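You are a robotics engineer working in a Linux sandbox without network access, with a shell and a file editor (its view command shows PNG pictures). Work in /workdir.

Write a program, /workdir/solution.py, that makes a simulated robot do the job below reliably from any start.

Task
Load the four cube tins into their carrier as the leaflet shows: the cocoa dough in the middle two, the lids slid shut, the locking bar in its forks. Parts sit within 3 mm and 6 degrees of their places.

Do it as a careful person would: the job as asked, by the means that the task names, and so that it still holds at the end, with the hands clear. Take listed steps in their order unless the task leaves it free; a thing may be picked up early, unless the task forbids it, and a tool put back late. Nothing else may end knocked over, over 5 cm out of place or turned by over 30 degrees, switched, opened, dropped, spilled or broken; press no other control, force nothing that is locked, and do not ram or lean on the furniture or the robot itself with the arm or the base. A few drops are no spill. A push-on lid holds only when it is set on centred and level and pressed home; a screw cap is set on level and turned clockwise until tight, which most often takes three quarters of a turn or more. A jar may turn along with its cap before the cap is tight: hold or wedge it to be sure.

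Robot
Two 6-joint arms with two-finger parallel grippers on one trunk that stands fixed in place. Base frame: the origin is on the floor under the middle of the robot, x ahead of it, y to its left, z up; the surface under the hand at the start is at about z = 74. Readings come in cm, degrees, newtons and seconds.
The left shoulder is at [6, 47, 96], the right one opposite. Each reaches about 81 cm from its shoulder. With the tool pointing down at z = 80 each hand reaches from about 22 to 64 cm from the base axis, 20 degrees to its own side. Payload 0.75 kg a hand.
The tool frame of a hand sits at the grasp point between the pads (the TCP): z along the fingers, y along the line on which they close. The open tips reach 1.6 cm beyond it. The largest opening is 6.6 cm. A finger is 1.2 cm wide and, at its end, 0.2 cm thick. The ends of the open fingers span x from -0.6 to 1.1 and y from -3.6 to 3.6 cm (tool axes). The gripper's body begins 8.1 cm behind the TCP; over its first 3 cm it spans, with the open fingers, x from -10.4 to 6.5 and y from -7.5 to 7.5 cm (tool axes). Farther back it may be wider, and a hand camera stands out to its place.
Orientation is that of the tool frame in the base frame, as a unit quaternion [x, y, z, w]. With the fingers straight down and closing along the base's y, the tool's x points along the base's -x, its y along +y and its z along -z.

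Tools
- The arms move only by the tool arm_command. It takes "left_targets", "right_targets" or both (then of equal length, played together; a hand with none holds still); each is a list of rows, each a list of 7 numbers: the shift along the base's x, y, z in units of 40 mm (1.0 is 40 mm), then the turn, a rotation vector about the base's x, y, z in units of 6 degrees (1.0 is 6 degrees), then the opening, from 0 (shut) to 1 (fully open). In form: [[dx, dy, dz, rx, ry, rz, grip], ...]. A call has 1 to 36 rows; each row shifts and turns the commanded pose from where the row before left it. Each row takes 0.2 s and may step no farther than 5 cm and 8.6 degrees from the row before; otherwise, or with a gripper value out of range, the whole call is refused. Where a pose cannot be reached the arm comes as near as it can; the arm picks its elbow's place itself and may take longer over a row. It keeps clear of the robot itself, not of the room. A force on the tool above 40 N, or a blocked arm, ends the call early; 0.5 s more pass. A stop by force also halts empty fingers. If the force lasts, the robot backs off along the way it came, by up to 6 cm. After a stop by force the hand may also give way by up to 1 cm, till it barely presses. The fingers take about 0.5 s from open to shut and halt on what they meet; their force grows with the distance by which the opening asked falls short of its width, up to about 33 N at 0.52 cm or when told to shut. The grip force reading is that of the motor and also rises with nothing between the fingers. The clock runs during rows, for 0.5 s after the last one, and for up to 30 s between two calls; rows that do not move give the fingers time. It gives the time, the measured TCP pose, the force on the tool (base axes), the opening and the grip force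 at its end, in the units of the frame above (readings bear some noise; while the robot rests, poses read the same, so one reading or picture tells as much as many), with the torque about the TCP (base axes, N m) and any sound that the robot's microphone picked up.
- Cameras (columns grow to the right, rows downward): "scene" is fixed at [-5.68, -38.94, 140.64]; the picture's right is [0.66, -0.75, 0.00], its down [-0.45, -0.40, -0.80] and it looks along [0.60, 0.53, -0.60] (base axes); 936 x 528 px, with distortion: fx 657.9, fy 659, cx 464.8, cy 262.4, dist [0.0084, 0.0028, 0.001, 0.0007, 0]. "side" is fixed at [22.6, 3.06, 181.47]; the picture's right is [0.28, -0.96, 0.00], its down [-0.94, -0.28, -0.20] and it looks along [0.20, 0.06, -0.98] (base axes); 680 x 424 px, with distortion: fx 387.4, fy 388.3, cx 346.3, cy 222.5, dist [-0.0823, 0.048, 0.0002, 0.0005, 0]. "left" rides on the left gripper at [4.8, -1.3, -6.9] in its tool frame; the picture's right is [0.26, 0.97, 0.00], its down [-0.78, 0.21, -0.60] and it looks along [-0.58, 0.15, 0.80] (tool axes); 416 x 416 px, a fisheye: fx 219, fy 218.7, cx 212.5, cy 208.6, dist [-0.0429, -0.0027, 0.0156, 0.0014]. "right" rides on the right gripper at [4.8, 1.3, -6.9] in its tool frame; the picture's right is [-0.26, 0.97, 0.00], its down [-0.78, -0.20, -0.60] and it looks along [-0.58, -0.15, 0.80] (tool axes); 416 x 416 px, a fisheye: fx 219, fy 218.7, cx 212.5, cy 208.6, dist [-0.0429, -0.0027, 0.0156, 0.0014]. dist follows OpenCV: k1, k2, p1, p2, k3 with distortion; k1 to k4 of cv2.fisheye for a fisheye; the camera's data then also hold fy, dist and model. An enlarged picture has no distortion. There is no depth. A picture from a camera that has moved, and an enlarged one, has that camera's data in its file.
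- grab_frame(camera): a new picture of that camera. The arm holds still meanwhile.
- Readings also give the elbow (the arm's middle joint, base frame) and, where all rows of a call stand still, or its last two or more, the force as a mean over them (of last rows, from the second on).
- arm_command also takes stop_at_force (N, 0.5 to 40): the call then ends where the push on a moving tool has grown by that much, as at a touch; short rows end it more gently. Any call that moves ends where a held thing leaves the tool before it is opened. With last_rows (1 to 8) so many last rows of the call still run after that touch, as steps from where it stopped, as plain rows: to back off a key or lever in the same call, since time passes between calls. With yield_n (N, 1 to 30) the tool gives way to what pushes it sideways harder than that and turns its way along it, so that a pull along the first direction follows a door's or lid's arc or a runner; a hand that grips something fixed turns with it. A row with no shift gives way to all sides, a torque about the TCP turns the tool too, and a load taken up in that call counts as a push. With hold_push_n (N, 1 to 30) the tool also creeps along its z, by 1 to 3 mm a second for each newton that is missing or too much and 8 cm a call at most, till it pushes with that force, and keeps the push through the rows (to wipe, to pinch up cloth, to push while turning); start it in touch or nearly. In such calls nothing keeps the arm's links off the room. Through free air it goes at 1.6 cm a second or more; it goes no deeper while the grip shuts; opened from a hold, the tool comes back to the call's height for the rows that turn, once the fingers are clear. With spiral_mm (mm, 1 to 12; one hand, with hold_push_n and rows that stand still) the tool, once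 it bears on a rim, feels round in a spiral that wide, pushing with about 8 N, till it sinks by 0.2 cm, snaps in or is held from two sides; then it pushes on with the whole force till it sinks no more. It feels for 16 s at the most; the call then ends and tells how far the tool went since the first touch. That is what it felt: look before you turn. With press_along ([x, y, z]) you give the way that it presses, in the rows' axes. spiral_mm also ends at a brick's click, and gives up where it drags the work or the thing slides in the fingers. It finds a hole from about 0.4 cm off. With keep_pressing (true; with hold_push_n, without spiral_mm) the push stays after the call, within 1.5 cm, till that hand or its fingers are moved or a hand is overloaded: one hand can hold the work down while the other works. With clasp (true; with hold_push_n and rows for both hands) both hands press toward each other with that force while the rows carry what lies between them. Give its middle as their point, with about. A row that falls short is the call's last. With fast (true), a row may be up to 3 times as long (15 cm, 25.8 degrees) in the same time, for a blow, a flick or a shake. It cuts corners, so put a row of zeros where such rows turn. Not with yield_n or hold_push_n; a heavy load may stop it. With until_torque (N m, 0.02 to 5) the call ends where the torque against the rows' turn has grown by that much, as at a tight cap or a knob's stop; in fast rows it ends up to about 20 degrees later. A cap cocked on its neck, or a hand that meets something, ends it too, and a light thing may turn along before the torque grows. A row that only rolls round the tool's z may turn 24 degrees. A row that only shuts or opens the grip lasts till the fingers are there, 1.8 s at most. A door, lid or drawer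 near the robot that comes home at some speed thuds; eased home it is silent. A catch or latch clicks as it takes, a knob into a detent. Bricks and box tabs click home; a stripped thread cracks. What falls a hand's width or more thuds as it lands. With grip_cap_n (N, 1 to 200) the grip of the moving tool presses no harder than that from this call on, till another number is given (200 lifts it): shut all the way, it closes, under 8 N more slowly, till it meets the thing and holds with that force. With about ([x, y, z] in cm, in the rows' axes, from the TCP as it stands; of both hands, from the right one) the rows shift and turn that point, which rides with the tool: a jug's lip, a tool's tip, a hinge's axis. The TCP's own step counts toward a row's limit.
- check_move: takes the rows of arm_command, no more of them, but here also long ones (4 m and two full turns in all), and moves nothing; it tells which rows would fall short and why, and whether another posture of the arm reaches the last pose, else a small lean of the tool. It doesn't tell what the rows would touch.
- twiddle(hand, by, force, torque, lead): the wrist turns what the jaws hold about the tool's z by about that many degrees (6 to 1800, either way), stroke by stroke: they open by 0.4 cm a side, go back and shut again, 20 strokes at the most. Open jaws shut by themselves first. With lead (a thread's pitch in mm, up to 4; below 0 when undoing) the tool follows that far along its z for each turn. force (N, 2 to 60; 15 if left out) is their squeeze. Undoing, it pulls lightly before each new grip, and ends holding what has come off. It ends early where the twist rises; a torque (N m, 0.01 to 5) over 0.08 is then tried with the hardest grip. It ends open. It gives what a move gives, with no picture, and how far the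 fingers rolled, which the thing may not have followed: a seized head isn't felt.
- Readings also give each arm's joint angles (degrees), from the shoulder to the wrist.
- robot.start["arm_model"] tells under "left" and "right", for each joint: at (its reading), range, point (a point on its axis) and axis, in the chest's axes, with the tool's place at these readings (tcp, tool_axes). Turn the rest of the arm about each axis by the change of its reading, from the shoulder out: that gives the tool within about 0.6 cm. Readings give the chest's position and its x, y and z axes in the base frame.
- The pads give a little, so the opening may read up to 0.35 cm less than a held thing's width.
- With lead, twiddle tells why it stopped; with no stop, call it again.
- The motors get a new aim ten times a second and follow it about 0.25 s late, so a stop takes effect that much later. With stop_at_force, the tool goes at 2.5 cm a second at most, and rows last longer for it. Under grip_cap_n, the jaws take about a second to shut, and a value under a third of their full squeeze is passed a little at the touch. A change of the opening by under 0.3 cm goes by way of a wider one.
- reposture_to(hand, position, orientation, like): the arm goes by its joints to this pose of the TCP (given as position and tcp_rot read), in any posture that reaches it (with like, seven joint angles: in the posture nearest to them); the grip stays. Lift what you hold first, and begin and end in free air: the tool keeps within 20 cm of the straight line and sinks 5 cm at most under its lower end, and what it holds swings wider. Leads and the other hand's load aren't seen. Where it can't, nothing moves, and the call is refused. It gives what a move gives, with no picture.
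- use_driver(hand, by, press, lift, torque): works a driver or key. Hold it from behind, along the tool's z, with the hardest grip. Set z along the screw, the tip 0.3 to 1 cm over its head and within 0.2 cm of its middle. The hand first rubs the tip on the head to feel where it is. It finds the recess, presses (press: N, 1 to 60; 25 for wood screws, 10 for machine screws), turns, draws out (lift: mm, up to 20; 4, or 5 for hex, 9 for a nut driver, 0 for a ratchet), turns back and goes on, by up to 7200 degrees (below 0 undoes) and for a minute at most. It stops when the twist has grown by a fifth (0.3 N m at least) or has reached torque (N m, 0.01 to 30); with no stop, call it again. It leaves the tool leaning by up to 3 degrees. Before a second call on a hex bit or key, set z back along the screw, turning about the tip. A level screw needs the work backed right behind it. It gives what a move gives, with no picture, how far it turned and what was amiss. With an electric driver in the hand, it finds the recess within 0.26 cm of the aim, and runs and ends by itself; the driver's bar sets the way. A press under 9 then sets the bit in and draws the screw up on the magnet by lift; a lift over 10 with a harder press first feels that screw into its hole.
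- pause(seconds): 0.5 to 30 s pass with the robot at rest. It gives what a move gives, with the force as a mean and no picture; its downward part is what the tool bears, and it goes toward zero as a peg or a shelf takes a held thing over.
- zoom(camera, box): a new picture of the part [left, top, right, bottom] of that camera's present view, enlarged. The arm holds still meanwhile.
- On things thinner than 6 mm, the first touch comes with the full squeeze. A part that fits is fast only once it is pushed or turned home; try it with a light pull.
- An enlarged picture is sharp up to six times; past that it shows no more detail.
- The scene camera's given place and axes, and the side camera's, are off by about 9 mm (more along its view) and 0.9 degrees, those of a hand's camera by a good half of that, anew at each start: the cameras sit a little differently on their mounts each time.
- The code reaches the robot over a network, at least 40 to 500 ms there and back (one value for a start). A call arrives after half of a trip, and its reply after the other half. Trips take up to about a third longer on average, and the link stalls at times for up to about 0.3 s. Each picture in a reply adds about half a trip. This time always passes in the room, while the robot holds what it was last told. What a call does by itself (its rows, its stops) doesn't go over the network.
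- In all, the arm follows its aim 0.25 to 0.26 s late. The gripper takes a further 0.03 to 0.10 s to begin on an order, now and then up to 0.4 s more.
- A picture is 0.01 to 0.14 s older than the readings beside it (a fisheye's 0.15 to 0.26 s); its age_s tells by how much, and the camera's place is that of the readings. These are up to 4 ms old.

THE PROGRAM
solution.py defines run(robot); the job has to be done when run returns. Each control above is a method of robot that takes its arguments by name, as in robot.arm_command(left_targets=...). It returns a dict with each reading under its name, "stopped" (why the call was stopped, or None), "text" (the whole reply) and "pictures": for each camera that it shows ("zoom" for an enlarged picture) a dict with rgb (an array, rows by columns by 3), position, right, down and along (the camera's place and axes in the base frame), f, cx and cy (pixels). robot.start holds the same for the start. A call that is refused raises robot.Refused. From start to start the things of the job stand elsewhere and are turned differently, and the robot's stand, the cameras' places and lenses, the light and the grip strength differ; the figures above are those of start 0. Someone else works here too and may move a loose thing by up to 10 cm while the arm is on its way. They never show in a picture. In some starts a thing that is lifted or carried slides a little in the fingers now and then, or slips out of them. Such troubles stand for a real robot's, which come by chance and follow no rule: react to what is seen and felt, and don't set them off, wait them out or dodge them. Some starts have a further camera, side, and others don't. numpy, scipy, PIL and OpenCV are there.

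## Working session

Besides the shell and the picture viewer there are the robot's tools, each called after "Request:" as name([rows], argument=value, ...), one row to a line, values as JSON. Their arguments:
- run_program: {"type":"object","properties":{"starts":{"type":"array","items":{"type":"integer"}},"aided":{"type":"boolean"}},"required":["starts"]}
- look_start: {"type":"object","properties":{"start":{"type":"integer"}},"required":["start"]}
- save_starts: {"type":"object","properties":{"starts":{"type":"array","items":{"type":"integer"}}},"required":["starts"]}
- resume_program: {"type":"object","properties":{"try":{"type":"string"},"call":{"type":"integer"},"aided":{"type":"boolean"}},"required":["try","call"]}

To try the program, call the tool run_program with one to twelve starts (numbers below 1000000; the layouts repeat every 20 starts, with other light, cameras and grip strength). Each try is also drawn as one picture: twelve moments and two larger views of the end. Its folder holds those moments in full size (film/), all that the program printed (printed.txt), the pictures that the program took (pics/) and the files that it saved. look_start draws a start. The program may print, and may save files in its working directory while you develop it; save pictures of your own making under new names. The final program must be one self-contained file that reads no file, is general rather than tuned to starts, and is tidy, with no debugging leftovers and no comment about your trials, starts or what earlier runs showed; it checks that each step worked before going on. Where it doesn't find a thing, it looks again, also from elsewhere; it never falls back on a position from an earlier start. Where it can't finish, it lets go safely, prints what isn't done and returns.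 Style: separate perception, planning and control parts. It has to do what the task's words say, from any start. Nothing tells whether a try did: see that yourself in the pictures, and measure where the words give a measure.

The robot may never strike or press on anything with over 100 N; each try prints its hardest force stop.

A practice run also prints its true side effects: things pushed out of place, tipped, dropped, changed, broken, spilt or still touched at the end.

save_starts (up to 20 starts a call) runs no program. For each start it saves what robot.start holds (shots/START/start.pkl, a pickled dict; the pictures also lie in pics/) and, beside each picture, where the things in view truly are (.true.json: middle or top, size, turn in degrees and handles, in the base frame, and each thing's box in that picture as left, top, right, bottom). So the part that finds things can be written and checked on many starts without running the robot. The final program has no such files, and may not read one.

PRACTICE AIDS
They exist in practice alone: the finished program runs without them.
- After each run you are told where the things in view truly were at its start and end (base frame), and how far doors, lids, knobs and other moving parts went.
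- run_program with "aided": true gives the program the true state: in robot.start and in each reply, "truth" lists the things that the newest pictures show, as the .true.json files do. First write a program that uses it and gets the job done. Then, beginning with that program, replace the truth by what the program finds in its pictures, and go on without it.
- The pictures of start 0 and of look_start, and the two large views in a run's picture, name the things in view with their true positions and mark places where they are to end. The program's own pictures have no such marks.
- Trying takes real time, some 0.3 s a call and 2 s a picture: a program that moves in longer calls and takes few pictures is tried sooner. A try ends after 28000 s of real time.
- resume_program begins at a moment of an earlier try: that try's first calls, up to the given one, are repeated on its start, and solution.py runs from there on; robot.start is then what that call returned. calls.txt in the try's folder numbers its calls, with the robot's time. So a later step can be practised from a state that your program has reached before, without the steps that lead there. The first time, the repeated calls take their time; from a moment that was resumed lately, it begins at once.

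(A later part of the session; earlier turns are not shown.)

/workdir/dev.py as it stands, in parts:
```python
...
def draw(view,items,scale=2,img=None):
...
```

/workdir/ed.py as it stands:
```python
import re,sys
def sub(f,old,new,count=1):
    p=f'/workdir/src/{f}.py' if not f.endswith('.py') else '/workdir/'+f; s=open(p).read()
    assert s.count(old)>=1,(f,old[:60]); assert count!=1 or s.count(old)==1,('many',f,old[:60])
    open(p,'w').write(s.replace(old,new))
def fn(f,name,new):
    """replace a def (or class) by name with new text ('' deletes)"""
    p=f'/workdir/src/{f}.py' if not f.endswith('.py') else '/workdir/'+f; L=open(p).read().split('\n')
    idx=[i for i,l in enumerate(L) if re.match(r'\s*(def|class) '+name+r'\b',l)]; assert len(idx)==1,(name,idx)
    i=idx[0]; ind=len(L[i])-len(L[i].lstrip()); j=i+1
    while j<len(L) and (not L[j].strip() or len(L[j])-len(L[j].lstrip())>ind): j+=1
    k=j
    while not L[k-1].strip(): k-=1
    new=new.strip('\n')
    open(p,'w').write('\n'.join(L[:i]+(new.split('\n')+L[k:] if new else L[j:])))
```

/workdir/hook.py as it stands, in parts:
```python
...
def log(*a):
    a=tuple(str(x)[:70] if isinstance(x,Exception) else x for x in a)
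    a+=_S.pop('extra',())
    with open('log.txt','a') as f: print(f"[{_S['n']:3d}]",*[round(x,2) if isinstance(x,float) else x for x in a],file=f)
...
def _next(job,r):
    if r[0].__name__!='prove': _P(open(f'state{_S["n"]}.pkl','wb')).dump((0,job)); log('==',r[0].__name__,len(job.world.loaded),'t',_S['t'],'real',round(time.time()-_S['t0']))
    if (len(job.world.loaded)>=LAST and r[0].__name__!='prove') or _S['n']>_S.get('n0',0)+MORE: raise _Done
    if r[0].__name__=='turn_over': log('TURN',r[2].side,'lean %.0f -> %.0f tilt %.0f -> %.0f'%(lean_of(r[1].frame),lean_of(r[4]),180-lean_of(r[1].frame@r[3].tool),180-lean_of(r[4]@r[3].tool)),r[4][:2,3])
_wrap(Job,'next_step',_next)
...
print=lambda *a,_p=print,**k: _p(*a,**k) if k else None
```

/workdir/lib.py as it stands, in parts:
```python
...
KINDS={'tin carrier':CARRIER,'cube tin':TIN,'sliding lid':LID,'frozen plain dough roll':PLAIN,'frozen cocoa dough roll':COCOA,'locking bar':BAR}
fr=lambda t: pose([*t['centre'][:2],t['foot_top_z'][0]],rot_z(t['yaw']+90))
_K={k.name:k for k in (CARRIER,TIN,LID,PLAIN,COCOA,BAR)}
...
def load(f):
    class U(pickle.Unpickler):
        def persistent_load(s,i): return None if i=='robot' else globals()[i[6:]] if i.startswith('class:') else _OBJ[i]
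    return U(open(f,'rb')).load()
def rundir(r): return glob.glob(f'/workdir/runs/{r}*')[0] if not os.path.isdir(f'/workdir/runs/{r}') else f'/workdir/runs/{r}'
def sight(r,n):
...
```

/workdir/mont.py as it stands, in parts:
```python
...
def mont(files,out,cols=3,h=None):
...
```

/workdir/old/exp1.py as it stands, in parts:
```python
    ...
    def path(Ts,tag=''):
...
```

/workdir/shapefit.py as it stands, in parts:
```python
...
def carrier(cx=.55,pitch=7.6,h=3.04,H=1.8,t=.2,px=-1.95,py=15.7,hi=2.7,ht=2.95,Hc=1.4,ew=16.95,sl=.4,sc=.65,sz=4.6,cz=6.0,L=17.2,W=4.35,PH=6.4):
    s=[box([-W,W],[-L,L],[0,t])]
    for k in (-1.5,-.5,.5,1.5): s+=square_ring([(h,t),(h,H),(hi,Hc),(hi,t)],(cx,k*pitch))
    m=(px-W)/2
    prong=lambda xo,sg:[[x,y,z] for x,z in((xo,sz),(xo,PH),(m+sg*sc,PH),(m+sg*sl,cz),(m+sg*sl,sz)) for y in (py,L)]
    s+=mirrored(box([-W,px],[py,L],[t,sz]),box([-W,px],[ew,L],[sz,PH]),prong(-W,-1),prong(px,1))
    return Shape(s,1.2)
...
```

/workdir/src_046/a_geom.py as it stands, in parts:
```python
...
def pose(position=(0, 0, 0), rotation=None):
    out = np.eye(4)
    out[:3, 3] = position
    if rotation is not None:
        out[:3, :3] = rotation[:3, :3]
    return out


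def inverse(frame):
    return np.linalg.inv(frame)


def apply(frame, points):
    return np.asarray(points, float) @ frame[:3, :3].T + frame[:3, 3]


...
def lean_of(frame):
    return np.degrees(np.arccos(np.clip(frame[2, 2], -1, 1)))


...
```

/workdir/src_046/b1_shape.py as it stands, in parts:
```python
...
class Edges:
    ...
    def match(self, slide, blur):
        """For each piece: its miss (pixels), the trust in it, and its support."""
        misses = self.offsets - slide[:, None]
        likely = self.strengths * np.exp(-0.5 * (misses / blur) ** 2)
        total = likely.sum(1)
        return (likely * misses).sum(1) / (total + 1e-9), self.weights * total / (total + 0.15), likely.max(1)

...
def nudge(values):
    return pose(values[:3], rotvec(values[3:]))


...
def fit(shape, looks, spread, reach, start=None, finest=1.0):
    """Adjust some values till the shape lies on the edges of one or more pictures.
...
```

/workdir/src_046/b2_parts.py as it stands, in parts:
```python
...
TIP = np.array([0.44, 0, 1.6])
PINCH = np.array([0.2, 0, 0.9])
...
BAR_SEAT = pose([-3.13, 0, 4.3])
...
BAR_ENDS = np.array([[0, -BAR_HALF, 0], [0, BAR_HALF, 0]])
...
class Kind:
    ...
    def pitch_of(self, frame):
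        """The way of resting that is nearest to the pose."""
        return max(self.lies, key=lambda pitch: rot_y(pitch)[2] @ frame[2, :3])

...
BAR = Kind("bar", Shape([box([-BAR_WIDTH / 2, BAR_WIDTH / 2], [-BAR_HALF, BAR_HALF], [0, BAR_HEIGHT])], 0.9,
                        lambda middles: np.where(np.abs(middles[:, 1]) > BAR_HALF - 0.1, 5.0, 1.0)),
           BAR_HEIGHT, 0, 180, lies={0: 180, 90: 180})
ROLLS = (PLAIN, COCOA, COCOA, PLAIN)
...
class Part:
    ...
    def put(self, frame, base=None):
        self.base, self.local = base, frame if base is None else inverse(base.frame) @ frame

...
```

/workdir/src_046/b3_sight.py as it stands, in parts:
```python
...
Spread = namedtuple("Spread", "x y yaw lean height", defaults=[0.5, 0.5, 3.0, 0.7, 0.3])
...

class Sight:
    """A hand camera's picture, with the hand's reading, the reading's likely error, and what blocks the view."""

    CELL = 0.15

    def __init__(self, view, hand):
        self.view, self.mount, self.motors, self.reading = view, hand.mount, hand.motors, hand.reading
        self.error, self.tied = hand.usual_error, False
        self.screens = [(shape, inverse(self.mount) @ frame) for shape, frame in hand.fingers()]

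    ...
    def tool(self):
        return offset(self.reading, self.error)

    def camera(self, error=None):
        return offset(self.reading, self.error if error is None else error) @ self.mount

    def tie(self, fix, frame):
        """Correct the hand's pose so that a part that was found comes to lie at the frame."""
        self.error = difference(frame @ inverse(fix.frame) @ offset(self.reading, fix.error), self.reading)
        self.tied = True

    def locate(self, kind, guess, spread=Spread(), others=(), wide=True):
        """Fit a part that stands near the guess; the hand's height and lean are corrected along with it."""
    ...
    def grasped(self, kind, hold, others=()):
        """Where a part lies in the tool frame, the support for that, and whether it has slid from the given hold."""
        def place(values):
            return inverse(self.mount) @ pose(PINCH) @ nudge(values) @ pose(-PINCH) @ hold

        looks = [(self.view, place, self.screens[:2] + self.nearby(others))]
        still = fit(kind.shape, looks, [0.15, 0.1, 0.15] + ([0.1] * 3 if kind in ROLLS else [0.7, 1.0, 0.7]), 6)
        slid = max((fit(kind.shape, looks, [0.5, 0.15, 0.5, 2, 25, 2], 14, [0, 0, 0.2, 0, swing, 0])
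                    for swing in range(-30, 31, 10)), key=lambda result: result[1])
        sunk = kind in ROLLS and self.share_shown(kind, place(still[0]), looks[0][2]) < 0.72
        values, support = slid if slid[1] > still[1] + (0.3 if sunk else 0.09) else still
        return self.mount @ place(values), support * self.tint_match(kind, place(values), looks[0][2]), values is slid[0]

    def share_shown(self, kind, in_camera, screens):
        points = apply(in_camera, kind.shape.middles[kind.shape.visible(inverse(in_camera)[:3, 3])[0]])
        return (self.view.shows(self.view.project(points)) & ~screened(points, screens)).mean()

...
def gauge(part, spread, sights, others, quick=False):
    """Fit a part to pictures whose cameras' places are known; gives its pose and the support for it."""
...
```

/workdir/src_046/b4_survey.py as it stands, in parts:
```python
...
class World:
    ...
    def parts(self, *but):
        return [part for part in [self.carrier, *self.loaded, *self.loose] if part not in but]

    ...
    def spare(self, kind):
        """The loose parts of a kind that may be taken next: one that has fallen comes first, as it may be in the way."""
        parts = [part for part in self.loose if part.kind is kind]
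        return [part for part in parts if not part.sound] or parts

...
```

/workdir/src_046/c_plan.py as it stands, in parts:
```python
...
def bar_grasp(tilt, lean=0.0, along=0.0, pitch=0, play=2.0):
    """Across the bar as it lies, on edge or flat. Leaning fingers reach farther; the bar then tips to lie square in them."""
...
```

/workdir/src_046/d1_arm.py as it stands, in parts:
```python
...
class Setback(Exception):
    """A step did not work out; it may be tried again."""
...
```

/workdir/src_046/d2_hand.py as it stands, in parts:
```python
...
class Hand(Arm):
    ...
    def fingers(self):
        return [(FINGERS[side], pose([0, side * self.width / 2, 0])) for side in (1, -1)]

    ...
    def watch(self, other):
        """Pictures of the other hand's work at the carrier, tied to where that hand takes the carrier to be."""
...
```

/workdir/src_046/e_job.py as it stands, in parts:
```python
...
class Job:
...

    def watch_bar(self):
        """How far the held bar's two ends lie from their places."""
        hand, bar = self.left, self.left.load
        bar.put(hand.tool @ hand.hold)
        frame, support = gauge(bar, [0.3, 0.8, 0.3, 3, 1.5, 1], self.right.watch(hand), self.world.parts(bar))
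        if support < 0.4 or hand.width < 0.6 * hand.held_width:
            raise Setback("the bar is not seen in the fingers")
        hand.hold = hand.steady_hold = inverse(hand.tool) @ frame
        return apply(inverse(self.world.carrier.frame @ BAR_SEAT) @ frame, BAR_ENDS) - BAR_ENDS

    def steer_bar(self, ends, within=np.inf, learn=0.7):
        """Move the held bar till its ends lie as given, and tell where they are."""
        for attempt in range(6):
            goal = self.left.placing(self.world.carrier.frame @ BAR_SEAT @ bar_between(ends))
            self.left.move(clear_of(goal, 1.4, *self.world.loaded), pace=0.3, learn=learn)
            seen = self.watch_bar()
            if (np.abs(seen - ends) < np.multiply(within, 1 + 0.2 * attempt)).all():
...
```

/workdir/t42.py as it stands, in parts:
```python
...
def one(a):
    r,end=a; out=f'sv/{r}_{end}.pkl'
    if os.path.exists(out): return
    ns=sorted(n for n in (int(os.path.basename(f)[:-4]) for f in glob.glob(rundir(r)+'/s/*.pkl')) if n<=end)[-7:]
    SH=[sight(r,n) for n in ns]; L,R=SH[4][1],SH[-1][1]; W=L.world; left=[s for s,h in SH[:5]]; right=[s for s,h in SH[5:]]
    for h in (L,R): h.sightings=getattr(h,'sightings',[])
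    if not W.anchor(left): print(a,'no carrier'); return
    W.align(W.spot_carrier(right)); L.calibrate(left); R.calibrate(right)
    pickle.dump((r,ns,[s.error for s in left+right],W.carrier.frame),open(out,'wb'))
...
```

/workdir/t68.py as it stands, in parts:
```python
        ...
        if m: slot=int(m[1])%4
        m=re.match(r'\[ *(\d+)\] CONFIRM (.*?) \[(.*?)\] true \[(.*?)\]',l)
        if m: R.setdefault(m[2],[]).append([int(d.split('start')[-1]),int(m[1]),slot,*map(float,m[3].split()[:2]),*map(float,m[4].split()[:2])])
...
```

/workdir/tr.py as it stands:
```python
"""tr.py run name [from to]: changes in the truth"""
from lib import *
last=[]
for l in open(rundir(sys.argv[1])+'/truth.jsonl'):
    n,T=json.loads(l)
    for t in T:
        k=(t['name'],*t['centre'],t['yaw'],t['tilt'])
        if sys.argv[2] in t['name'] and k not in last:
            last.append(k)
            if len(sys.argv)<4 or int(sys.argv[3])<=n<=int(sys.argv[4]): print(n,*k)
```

View /workdir/pics/b.png

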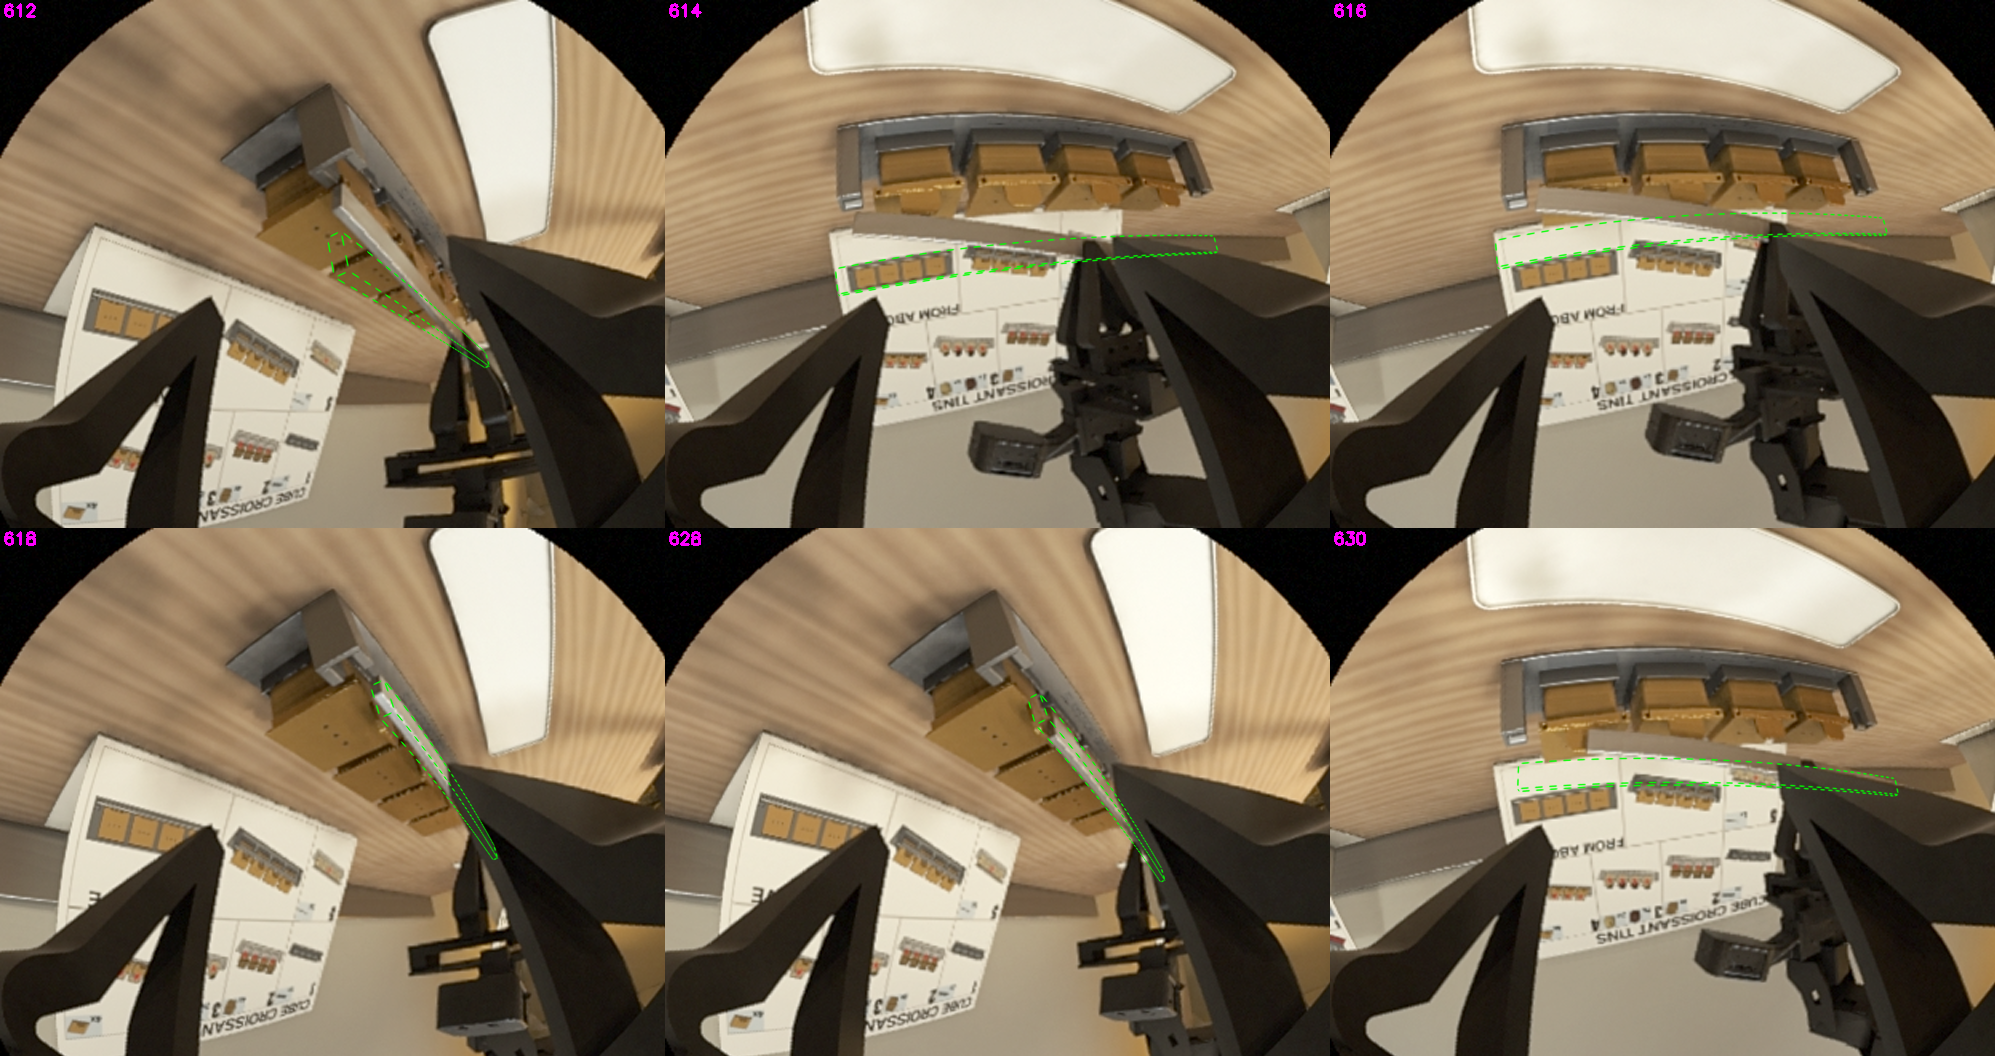

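View /workdir/pics/a.png

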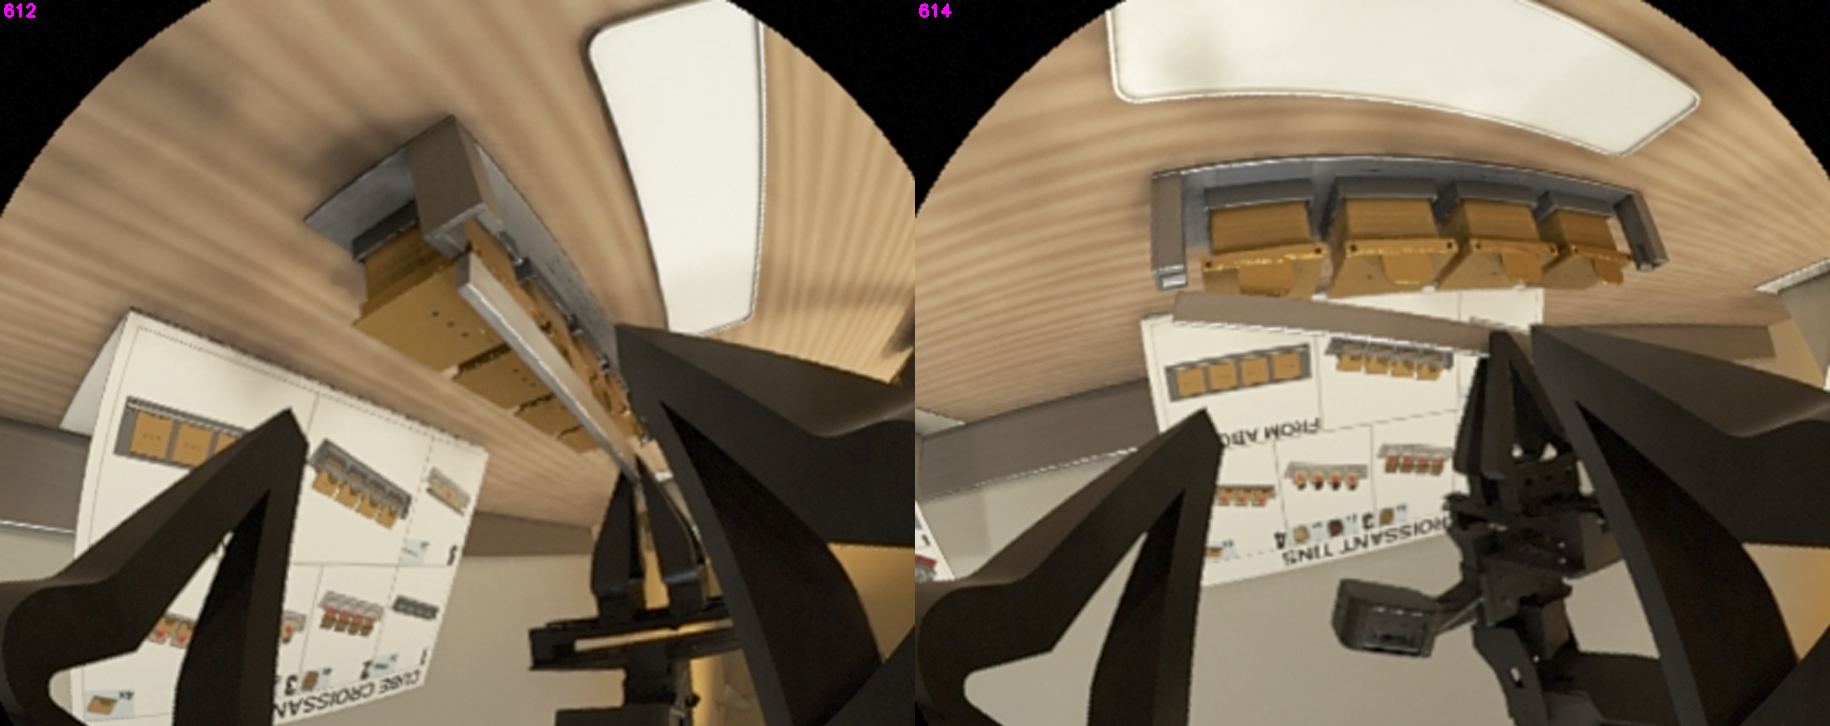

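```bash
cd /workdir && export OMP_NUM_THREADS=1 OPENBLAS_NUM_THREADS=1; python3 tr.py 048_start46 'locking bar' 596 614; cat > t72.py <<'E'
from lib import *
ims=[]
for r,n in (('048_start46',608),('048_start46',765),('048_start45',None)):
    if n is None:
        n=[int(l[1:4]) for l in open(rundir(r)+'/log.txt') if 'l grip 0.0' in l][-1]+2
    S,h=sight(r,n); S0,h0=sight(r,max(int(f[-7:-4]) for f in glob.glob(rundir(r)+'/s/???.pkl') if int(f[-7:-4])<n))
    bar=[p for p in h0.world.loose if p.kind is BAR][0]
    hold=inverse(h0.tool)@bar.frame; hold[1,3]-=apply(hold@bar_grasp(15).tool,TIP)[1]
    place=lambda v: inverse(S.mount) @ pose(PINCH) @ nudge(v) @ pose(-PINCH) @ hold
    looks=[(S.view,place,S.screens[:2])]
    still=fit(BAR.shape,looks,[.15,.1,.15,.7,1,.7],6); print(still, h.mount[:3,3])
    for sw in range(-30,31,10): print('  ',fit(BAR.shape, looks, [0.5, 0.15, 0.5, 2, 25, 2], 14, [0, 0, 0.2, 0, sw, 0]))
    ims+=[draw(S.view,[],2.2)[:,300:620],draw(S.view,[(BAR.shape,place(still[0])),(BAR.shape,inverse(h.mount)@h.hold,(255,0,0))],2.2)[:,300:620]]
mont(ims,'pics/a.png',6)
E
python3 t72.py; grep -h "HOLD bar" runs/04[58]*/log.txt | wc -l; for d in runs/04[58]*; do echo $d $(grep -c "HOLD bar" $d/log.txt) $(grep "   bar \[" $d/log.txt | sed 's/.*\] \(0\...\) true.*/\1/' | head -20| tr '\n' ' '); done
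```

```text
608 locking bar 37.1 12.1 76.7 -99.0 1
610 locking bar 55.1 18.0 86.0 -89.0 15
612 locking bar 55.2 18.0 86.0 -89.0 15
(array([-0.01,  0.06, -0.01,  0.43, -0.44, -0.42]), 0.5030558228426402) [ 4.78 -0.80 -6.63]
   (array([ 0.31,  0.04,  0.06, -2.66, -7.61,  2.41]), 0.6418655660686351)
   (array([ -0.02,   0.03,  -0.21,  -3.58, -13.53,   2.66]), 0.6437549520998216)
   (array([ 0.07,  0.06, -0.01, -3.49, -9.64,  2.25]), 0.6247063605161587)
   (array([ 0.07,  0.18,  0.55, -4.50, -2.41,  1.10]), 0.5904966077319038)
   (array([ 0.02,  0.11,  0.23, -3.63, -7.68,  1.85]), 0.7274180657412478)
   (array([ 0.14,  0.18,  0.57, -3.91, -2.60,  1.09]), 0.6908210766116888)
   (array([ 0.14,  0.01,  0.13, -1.24, 33.29, -0.08]), 0.327129985298912)
(array([ 0.02,  0.04,  0.10, -0.33, -0.50, -0.29]), 0.5200817035603064) [ 4.78 -0.80 -6.63]
   (array([ -0.08,  -0.04,  -0.21,   1.21, -11.41,   1.41]), 0.6372756589913707)
   (array([ -0.04,  -0.05,  -0.26,   1.06, -11.22,   1.47]), 0.6229651719972629)
   (array([ -0.07,  -0.04,  -0.19,   1.40, -11.48,   1.42]), 0.6382418597320988)
   (array([ 0.10,  0.09,  0.42,  0.72, -1.62, -0.38]), 0.5460344563473182)
   (array([ 0.10,  0.09,  0.42,  0.73, -1.62, -0.38]), 0.5428201985278392)
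   (array([ 0.26,  0.11,  0.54, -0.15,  2.68, -0.88]), 0.462466544706199)
   (array([-0.20, -0.03, -0.23,  0.27, 28.34, -1.01]), 0.3202764532844653)
(array([ 0.02,  0.07,  0.08,  0.01, -0.31,  0.15]), 0.6447298266806496) [ 5.15 -1.11 -7.15]
   (array([  0.05,  -0.06,   0.01,   0.43, -31.06,   1.36]), 0.39022480349822214)
   (array([ 0.05,  0.11,  0.28,  0.90, -2.21,  0.33]), 0.6756871691367441)
   (array([ 0.05,  0.11,  0.27,  0.91, -2.24,  0.34]), 0.6760778947745953)
   (array([ 0.04,  0.09,  0.17,  1.07, -3.57,  0.61]), 0.6736615331650857)
   (array([ 0.05,  0.11,  0.27,  0.91, -2.29,  0.34]), 0.6759735821246786)
   (array([-0.02,  0.07, -0.07,  0.63,  3.33, -0.38]), 0.6085470883126789)
   (array([ 0.05, -0.00,  0.04, -1.02, 30.82, -1.20]), 0.3361505941804473)
47
runs/045_start33 1 0.57 0.69 0.70 0.63 0.64 0.68 0.68 0.68
runs/045_start34 0
runs/045_start35 6 0.64 0.68 0.72 0.62 0.63 0.65 0.60 0.62 0.62 0.67 0.68 0.69
runs/045_start36 1 0.67 0.61 0.66 0.72 0.63 0.68 0.69 0.72 0.72 0.70 0.71
runs/045_start37 5 0.71 0.74 0.68 0.65 0.70 0.69 0.72 0.69 0.74 0.71 0.72
runs/045_start38 2 0.64 0.72 0.78 0.68 0.73 0.73 0.74 0.73 0.75
runs/045_start39 1 0.65 0.61 0.66 0.61 0.67 0.69 0.67 0.70 0.73 0.66 0.67 0.72 0.75 0.75 0.75 0.74 0.73 0.70 0.71 0.71
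runs/045_start40 1 0.69 0.76 0.73 0.64 0.67 0.63 0.72 0.71 0.71
runs/045_start44 0
runs/045_start47 1 0.67 0.74 0.75 0.65 0.70 0.74 0.73 0.74 0.74 0.77 0.76 0.71
runs/045_start48 1 0.71 0.74 0.75 0.67 0.69 0.69 0.67 0.74 0.74 0.76 0.68 0.71 0.74 0.72 0.74 0.71 0.73 0.70 0.79 0.77
runs/045_start50 1 0.64 0.71 0.72 0.68 0.70 0.73 0.73 0.73
runs/048_start34 0 0.67 0.78 0.74 0.70 0.72 0.70 0.73 0.75 0.74 0.75
runs/048_start45 0 0.67 0.73 0.73 0.68 0.72 0.69 0.67 0.69
runs/048_start46 14 0.51 0.55 0.49 0.52 0.52 0.50 0.44 0.51 0.47 0.42 0.42 0.45 0.45 0.48 0.54 0.52 0.54 0.52 0.49 0.46
runs/048_start49 1 0.70 0.76 0.68 0.66 0.68 0.71 0.71 0.72
runs/048_start51 2 0.66 0.70 0.66 0.64 0.66 0.63 0.64 0.66 0.65 0.68 0.68
runs/048_start52 1 0.72 0.71 0.68 0.66 0.69 0.69 0.73 0.75 0.76 0.71 0.75
runs/048_start53 1 0.62 0.77 0.78 0.71 0.68 0.68 0.68 0.71 0.73 0.75
runs/048_start54 2 0.70 0.73 0.70 0.63 0.66 0.68 0.71 0.70 0.75
runs/048_start55 0 0.75 0.74 0.63 0.65 0.64 0.70 0.72 0.78 0.70 0.79 0.77 0.78 0.72
runs/048_start56 1 0.74 0.70 0.65 0.68 0.70 0.72 0.71 0.70
runs/048_start57 3 0.63 0.73 0.69 0.67 0.72 0.70 0.68 0.68
runs/048_start58 2 0.70 0.76 0.74 0.70 0.72 0.75 0.76 0.75 0.72
```

View /workdir/pics/a.png

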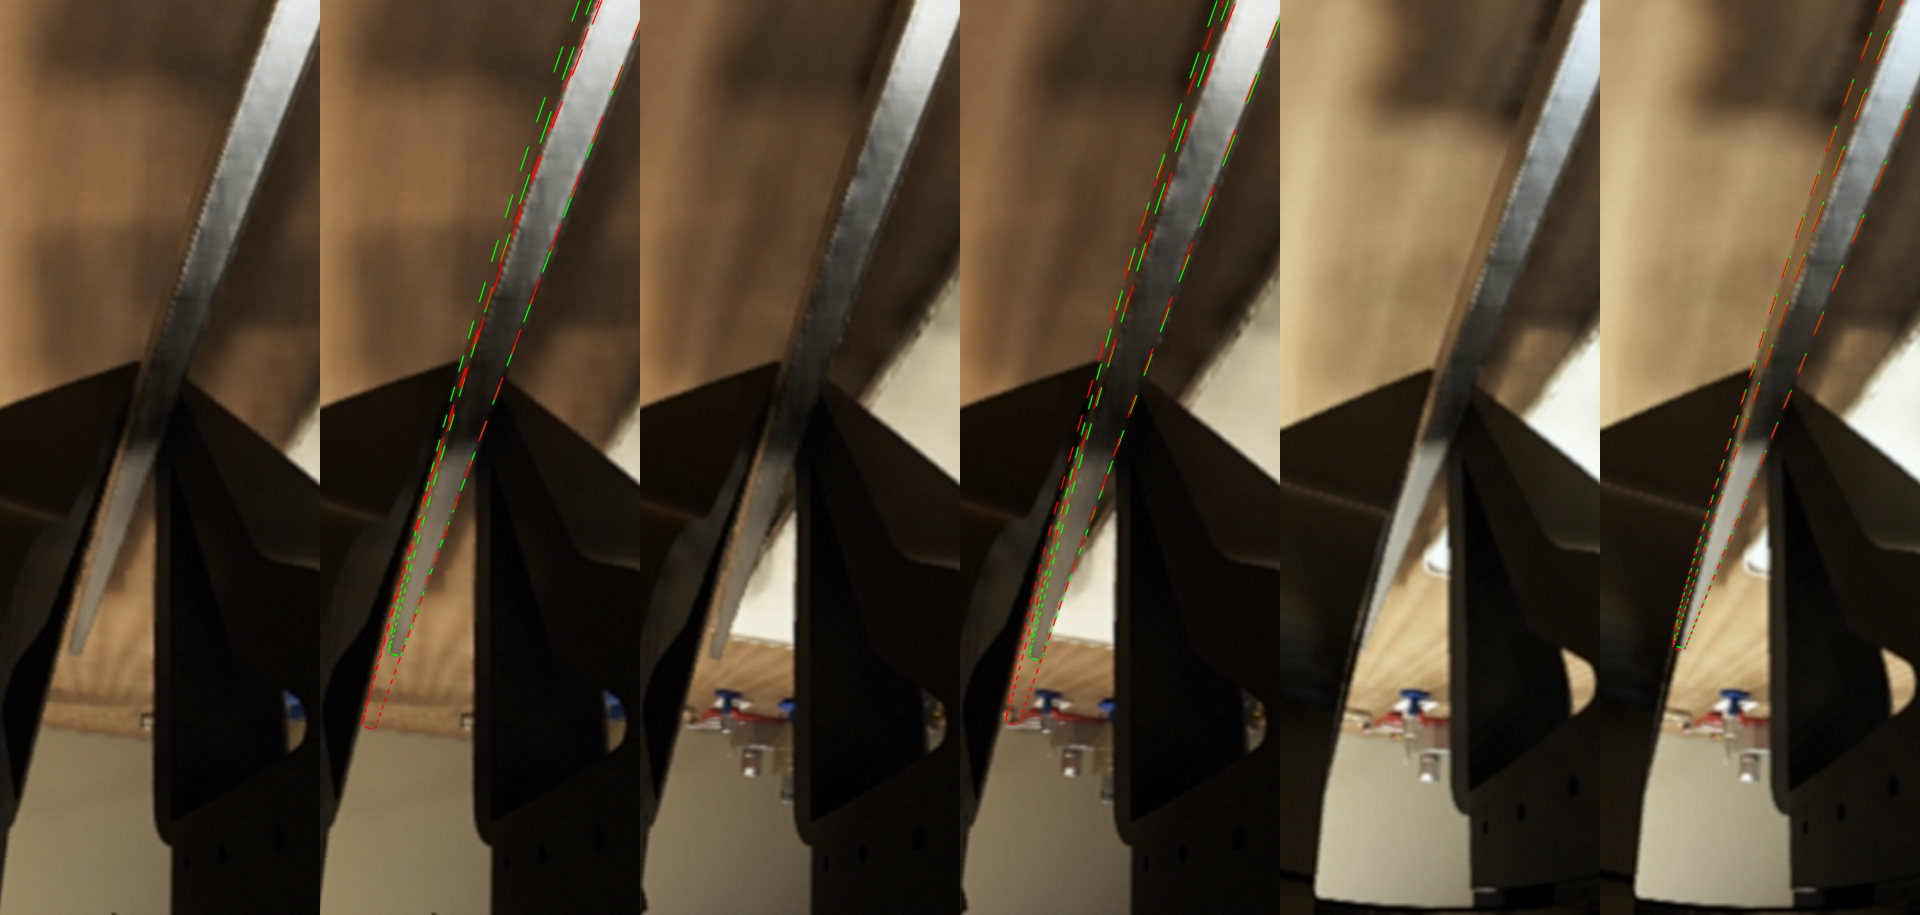

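```bash
cd /workdir && export OMP_NUM_THREADS=1 OPENBLAS_NUM_THREADS=1; cat > t73.py <<'E'
from lib import *
import re
for d in sorted(glob.glob('runs/03[3-9]*')+glob.glob('runs/04*')):
    r=d[5:]
    if not os.path.exists(d+'/log.txt'): continue
    for l in open(d+'/log.txt'):
        if 'HOLD bar' in l:
            n=int(re.match(r'\[ *(\d+)',l)[1]); t=eval(re.sub(r'(?<=\d) +',',',l.split('turn')[1].split(']')[0]+']'))
            if abs(t[1])<4: continue
            try: S,h=sight(r,n)
            except Exception as e: continue
            b=[x for x in h.truth or [] if 'bar' in x['name']]
            if h.hold is None or not b: continue
            F=h.tool@h.hold; rise=np.degrees(np.arcsin(F[2,1]))
            print(r,n,'swing %.0f'%t[1],'est rise %.0f'%rise,'lean %.0f'%lean_of(F),'true tilt',b[0]['tilt'],'z span %.1f'%(b[0]['foot_top_z'][1]-b[0]['foot_top_z'][0]),l.split()[-1])
E
python3 t73.py
```

```text
034_start9 129 swing -6 est rise -4 lean 19 true tilt 21 z span 1.8 0.63
035_start17 77 swing -4 est rise -5 lean 6 true tilt 4 z span 4.0 0.75
035_start18 39 swing 7 est rise 6 lean 6 true tilt 1 z span 2.2 0.79
035_start18 41 swing -6 est rise -6 lean 6 true tilt 6 z span 5.3 0.69
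035_start19 79 swing -5 est rise -3 lean 29 true tilt 31 z span 1.9 0.63
038_start22 41 swing -5 est rise -4 lean 29 true tilt 29 z span 1.8 0.61
038_start22 846 swing -5 est rise -5 lean 5 true tilt 0 z span 1.8 0.53
038_start24 578 swing -9 est rise -9 lean 9 true tilt 2 z span 1.9 0.65
039_start16 86 swing -6 est rise 5 lean 5 true tilt 11 z span 7.8 0.69
039_start18 37 swing -6 est rise -4 lean 25 true tilt 27 z span 1.9 0.57
039_start18 139 swing -5 est rise -5 lean 89 true tilt 90 z span 0.7 0.71
039_start18 160 swing -11 est rise -12 lean 168 true tilt 2 z span 2.5 0.68
039_start22 41 swing -5 est rise -3 lean 30 true tilt 30 z span 1.9 0.54
041_start28 79 swing -4 est rise -3 lean 29 true tilt 31 z span 1.8 0.67
041_start32 75 swing -4 est rise -3 lean 21 true tilt 23 z span 1.8 0.70
045_start33 73 swing -5 est rise -4 lean 27 true tilt 29 z span 1.9 0.57
045_start35 43 swing 7 est rise 6 lean 6 true tilt 3 z span 2.3 0.69
045_start35 45 swing -7 est rise -7 lean 7 true tilt 8 z span 6.2 0.67
045_start35 595 swing -13 est rise -13 lean 13 true tilt 1 z span 2.1 0.64
045_start37 73 swing 11 est rise 9 lean 27 true tilt 25 z span 1.9 0.57
045_start37 75 swing 4 est rise 4 lean 4 true tilt 11 z span 8.0 0.68
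045_start37 77 swing 15 est rise 15 lean 15 true tilt 9 z span 7.1 0.47
045_start37 682 swing -7 est rise -7 lean 7 true tilt 1 z span 2.0 0.50
045_start39 75 swing -6 est rise -5 lean 29 true tilt 31 z span 1.8 0.59
045_start40 68 swing 5 est rise 4 lean 4 true tilt 1 z span 1.8 0.68
045_start47 115 swing -10 est rise -7 lean 38 true tilt 33 z span 1.8 0.62
045_start48 62 swing -4 est rise -3 lean 31 true tilt 32 z span 1.8 0.63
046_start39 79 swing -7 est rise -5 lean 29 true tilt 30 z span 2.0 0.58
048_start46 75 swing -12 est rise -10 lean 39 true tilt 34 z span 1.9 0.60
048_start46 77 swing 6 est rise 6 lean 6 true tilt 13 z span 8.7 0.75
048_start46 608 swing -14 est rise -14 lean 15 true tilt 1 z span 1.7 0.65
048_start46 712 swing 13 est rise 17 lean 17 true tilt 2 z span 2.7 0.72
048_start46 714 swing 8 est rise 8 lean 8 true tilt 11 z span 7.8 0.47
048_start46 765 swing -11 est rise -11 lean 11 true tilt 2 z span 2.0 0.65
048_start46 775 swing -12 est rise -13 lean 14 true tilt 7 z span 5.7 0.65
048_start46 821 swing -11 est rise -11 lean 11 true tilt 2 z span 1.7 0.65
048_start46 831 swing -14 est rise -14 lean 15 true tilt 8 z span 6.4 0.59
048_start46 1073 swing -5 est rise -5 lean 7 true tilt 2 z span 2.0 0.82
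048_start46 1357 swing -8 est rise -8 lean 10 true tilt 4 z span 3.1 0.62
048_start51 43 swing 5 est rise 4 lean 4 true tilt 2 z span 1.9 0.75
048_start51 45 swing -5 est rise -5 lean 5 true tilt 5 z span 4.5 0.70
048_start53 111 swing -5 est rise -4 lean 24 true tilt 27 z span 1.9 0.50
048_start56 593 swing -6 est rise -3 lean 4 true tilt 3 z span 3.6 0.62
048_start57 79 swing -7 est rise -6 lean 25 true tilt 25 z span 1.9 0.59
048_start57 81 swing 7 est rise 7 lean 7 true tilt 7 z span 5.7 0.70
048_start57 552 swing 5 est rise 7 lean 7 true tilt 2 z span 3.1 0.65
048_start58 41 swing -9 est rise -9 lean 9 true tilt 5 z span 4.1 0.64
```

```bash
cd /workdir && export OMP_NUM_THREADS=1 OPENBLAS_NUM_THREADS=1; python3 - <<'E'
from ed import *
sub('b3_sight','''        """Where a part lies in the tool frame, the support for that, and whether it has slid from the given hold."""
        def place(values):
            return inverse(self.mount) @ pose(PINCH) @ nudge(values) @ pose(-PINCH) @ hold
''','''        """Where a part lies in the tool frame, the support for that, and whether it has slid from the given hold.

        A bar is seen edge-on and a roll in a tin only in part, so it takes more to believe that they have slid.
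        """
        def place(values):
            return inverse(self.mount) @ slipped(hold, values)
''')
sub('b3_sight','''        sunk = kind in ROLLS and self.share_shown(kind, place(still[0]), looks[0][2]) < 0.72
        values, support = slid if slid[1] > still[1] + (0.3 if sunk else 0.09) else still
''','''        vague = kind is BAR or (kind in ROLLS and self.share_shown(kind, place(still[0]), looks[0][2]) < 0.72)
        values, support = slid if slid[1] > still[1] + (0.33 if vague else 0.09) else still
''')
sub('b3_sight','''class Sight:
''','''def slipped(hold, values):
    """A part's pose in the tool frame, shifted and turned about the point where it is pinched."""
    return pose(PINCH) @ nudge(values) @ pose(-PINCH) @ hold


class Sight:
''')
fn('e_job','watch_bar','''
    def watch_bar(self):
        """How far the held bar's two ends lie from their places."""
        def seen(swing):
            bar.put(hand.tool @ slipped(hand.hold, [0, 0, 0, 0, swing, 0]))
            return gauge(bar, [0.3, 0.8, 0.3, 3, 1.5, 1], sights, self.world.parts(bar))

        hand, bar, sights = self.left, self.left.load, self.right.watch(self.left)
        frame, support = seen(0)
        if support < 0.62:
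            frame, support = max(map(seen, range(-24, 25, 4)), key=lambda result: result[1])
        if support < 0.53 or hand.width < 0.6 * hand.held_width:
            raise Setback("the bar is not seen in the fingers")
        hand.hold = hand.steady_hold = inverse(hand.tool) @ frame
        return apply(inverse(self.world.carrier.frame @ BAR_SEAT) @ frame, BAR_ENDS) - BAR_ENDS
''')
E
cat > t74.py <<'E'
from lib import *
import re
# own-camera margins for bar
M=[]
for d in sorted(glob.glob('runs/04[58]*')):
    r=d[5:]; prev=None
    for f in sorted(glob.glob(d+'/s/*.pkl'),key=lambda f:int(f.split('/')[-1][:-4])):
        n=int(f.split('/')[-1][:-4]); D=load(f); H=D['hand']
        if H['side']!='left': continue
        if H['load'] is not None and H['load'].kind is BAR:
            if prev[1]['load'] is None:
                S0,h0=sight(r,prev[0]); bar=[p for p in h0.world.loose if p.kind is BAR][0]
                hold=inverse(h0.tool)@bar.frame
                if BAR.pitch_of(bar.frame) or abs(hold[1,2])>.1: prev=(n,H); continue
                hold[1,3]-=apply(hold@bar_grasp(15).tool,TIP)[1]
                S,h=sight(r,n); place=lambda v: inverse(S.mount)@slipped(hold,v); looks=[(S.view,place,S.screens[:2])]
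                still=fit(BAR.shape,looks,[.15,.1,.15,.7,1,.7],6)[1]
                slid=max(fit(BAR.shape, looks, [0.5, 0.15, 0.5, 2, 25, 2], 14, [0, 0, 0.2, 0, sw, 0])[1] for sw in range(-30,31,10))
                M.append((round(still,2),round(slid-still,2)))
        prev=(n,H)
print(sorted(M))
r='048_start46'
_,L=sight(r,610); hold=L.hold
for ns in ((612,614),):
    SH=[sight(r,n) for n in ns]; W=SH[0][1].world; C=W.carrier; ss=[]
    for s,h in SH:
        s.screens+=[(shape, inverse(s.camera()) @ L.tool @ frame) for shape, frame in L.fingers()]
        fix=max((W.locate(s,C,Spread(z,z,3.0,z+.3)) for z in (.5,1.2,2.)),key=lambda f:f.support); s.tie(fix,C.frame); ss.append(s)
    bar=W.spare(BAR)[0]
    for sw in range(-24,25,4):
        bar.put(L.tool@slipped(hold,[0,0,0,0,sw,0])); f,su=gauge(bar,[0.3, 0.8, 0.3, 3, 1.5, 1],ss,W.parts(bar))
        print(sw,round(su,2),(apply(inverse(C.frame@BAR_SEAT)@f,BAR_ENDS)-BAR_ENDS).ravel())
E
python3 t74.py; ./lg 048_start53 24 34; ./lg 048_start53 58 75;  ./lg 048_start54 | grep -E '==|CONFIRM|SETB|STRAY|HOLD|drag|asked' | cut -c1-130 | sed -n '/load_roll 7/,/close_tin 8/p'
```

```text
[(0.23, 0.4), (0.25, 0.4), (0.42, 0.08), (0.44, 0.08), (0.48, 0.19), (0.49, 0.15), (0.49, 0.16), (0.5, 0.1), (0.5, 0.22), (0.51, 0.11), (0.52, 0.1), (0.52, 0.12), (0.53, 0.06), (0.55, 0.07), (0.56, 0.07), (0.56, 0.07), (0.56, 0.08), (0.59, 0.06), (0.6, 0.05), (0.6, 0.09), (0.6, 0.13), (0.61, 0.03), (0.61, 0.03), (0.62, 0.08), (0.63, 0.06), (0.64, 0.03), (0.65, 0.03), (0.66, 0.03), (0.68, 0.01), (0.68, 0.06), (0.69, 0.04), (0.69, 0.04)]
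-24 0.38 [ 0.64  0.46 14.29 -1.44 -2.53  0.57]
-20 0.27 [-0.24  0.15 12.92 -0.23 -1.73  1.84]
-16 0.31 [ 1.24 -0.77 10.94 -0.53 -1.88  2.56]
-12 0.36 [ 1.12  0.09  9.61 -0.65 -0.37  4.37]
-8 0.34 [ 0.14 -0.85  8.79 -0.57 -1.05  5.19]
-4 0.49 [ 0.14 -0.10  6.57  0.26 -0.10  6.88]
0 0.51 [ 0.23 -0.96  6.55  0.15 -0.96  6.86]
4 0.48 [-0.37 -0.32  4.69 -0.05 -0.55  8.60]
8 0.7 [ 0.43  0.81  2.64 -0.64 -0.28 11.05]
12 0.7 [ 0.43  0.81  2.63 -0.65 -0.28 11.08]
16 0.58 [-0.11  0.84  2.55  0.02 -0.32 11.31]
20 0.58 [-0.11  0.84  2.53  0.08 -0.33 11.34]
24 0.44 [-0.61  2.80  0.51  0.43 -0.29 14.56]
048_start53
[24] survey missing []
[24] == draw_carrier 0 t 53.8 real 159
[25] l grip 4.0 -> 4.01
[27] l carrier .67 tip [-.35 -7.38 3.96]
[29] l carrier .69 tip [.21 -7.60 3.45]
[31] l carrier .69 tip [-.02 -7.37 .79]
[33] l grip 1.7 -> 2.1
[33] SETBACK the fingers did not close on the carrier
[33] == start_afresh 0 t 98.9 real 182
048_start53
[58] survey missing []
[58] == draw_carrier 0 t 154.8 real 301
[59] l grip 4.0 -> 3.96
[61] l carrier .66 tip [-.11 -7.48 3.90]
[63] l carrier .68 tip [.18 -7.49 3.38]
[65] l carrier .70 tip [.24 -7.56 1.41]
[69] l carrier .69 tip [.18 -7.59 .83]
[71] l grip 1.7 -> 2.06
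[73] l grip 3.56 -> 3.59
[74] == start_afresh 0 t 211.8 real 337
[517] == load_roll 7 t 871.4 real 1121
[542] CONFIRM plain roll [-.32 -.18 .00 .00 .00 .00] true [-.28 -.23 -.40] 0
[569] asked [.27 .12] went [.34 -.06 -.03]
[570] drag [-.19 -.17 .01 .00 .00 .00] true [-.08 -.21 -.40] 0
[576] asked [.14 .11] went [.22 -.06 .02]
[577] drag [-.09 -.20 .01 .00 .00 .00] true [.02 -.20 -.40] 0
[587] asked [.08 .13] went [.15 .03 -.01]
[588] drag [-.09 -.16 .01 .00 .01 .00] true [.12 -.19 -.40] 0
[590] CONFIRM plain roll [.12 -.17 .01 .00 .01 .00] true [.12 -.19 -.40] 0
[615] asked [-.08 .15] went [-.10 .08 -.03]
[616] drag [-.93 .27 .00 .00 .01 .00] true [.11 -.09 -.40] 0
[624] asked [.64 -.25] went [.79 -.41 .11]
[625] drag None true [.53 -.35 -.20] 7
[627] CONFIRM plain roll None true [.33 -.27 -.40] 0
[627] SETBACK the plain roll does not sit right
[627] == start_afresh 7 t 999.0 real 1254
[657] STRAY plain roll [54.85 -27.70 75.06] lean 99 sup .36 true [59.6, 6.5, 76.7] 0
[664] STRAY plain roll [60.34 30.69 81.88] lean 168 sup .47 true [61.9, 29.1, 76.7] 0
[671] STRAY plain roll [61.28 30.28 76.41] lean 3 sup .46 true [61.9, 29.1, 76.7] 0
[694] STRAY plain roll [59.10 -26.07 75.36] lean 93 sup .23 true [59.6, 6.5, 76.7] 0
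[701] STRAY plain roll [60.29 30.79 81.92] lean 170 sup .46 true [61.9, 29.1, 76.7] 0
[708] STRAY plain roll [56.97 -24.31 76.30] lean 91 sup .20 true [59.6, 6.5, 76.7] 0
[715] STRAY plain roll [61.89 29.71 76.19] lean 2 sup .48 true [61.9, 29.1, 76.7] 0
[716] SETBACK there is no plain roll that the hands can take
[716] == start_afresh 7 t 1240.0 real 1463
[746] STRAY plain roll [55.73 -25.23 75.74] lean 81 sup .22 true [59.6, 6.5, 76.7] 0
[753] STRAY plain roll [60.34 30.66 81.70] lean 18 sup .49 true [61.9, 29.1, 76.7] 0
[760] STRAY plain roll [61.91 29.62 76.82] lean 2 sup .68 true [61.9, 29.1, 76.7] 0
[761] == fit_in 7 t 1365.2 real 1561
[763] CONFIRM plain roll [.31 -.21 .00 -.00 .00 .00] true [.33 -.27 -.40] 0
[789] asked [-.23 .19] went [-.21 .16 -.01]
[790] drag [.27 -.11 -.00 -.00 .00 -.00] true [.31 -.07 -.40] 0
[796] asked [-.18 .09] went [-.16 .10 .02]
[797] drag [.14 -.02 -.00 -.00 .00 -.00] true [.20 .02 -.40] 0
[799] CONFIRM plain roll [.03 .07 -.00 -.00 .00 -.00] true [-.01 .10 -.40] 0
[799] == close_tin 8 t 1405.6 real 1592
```

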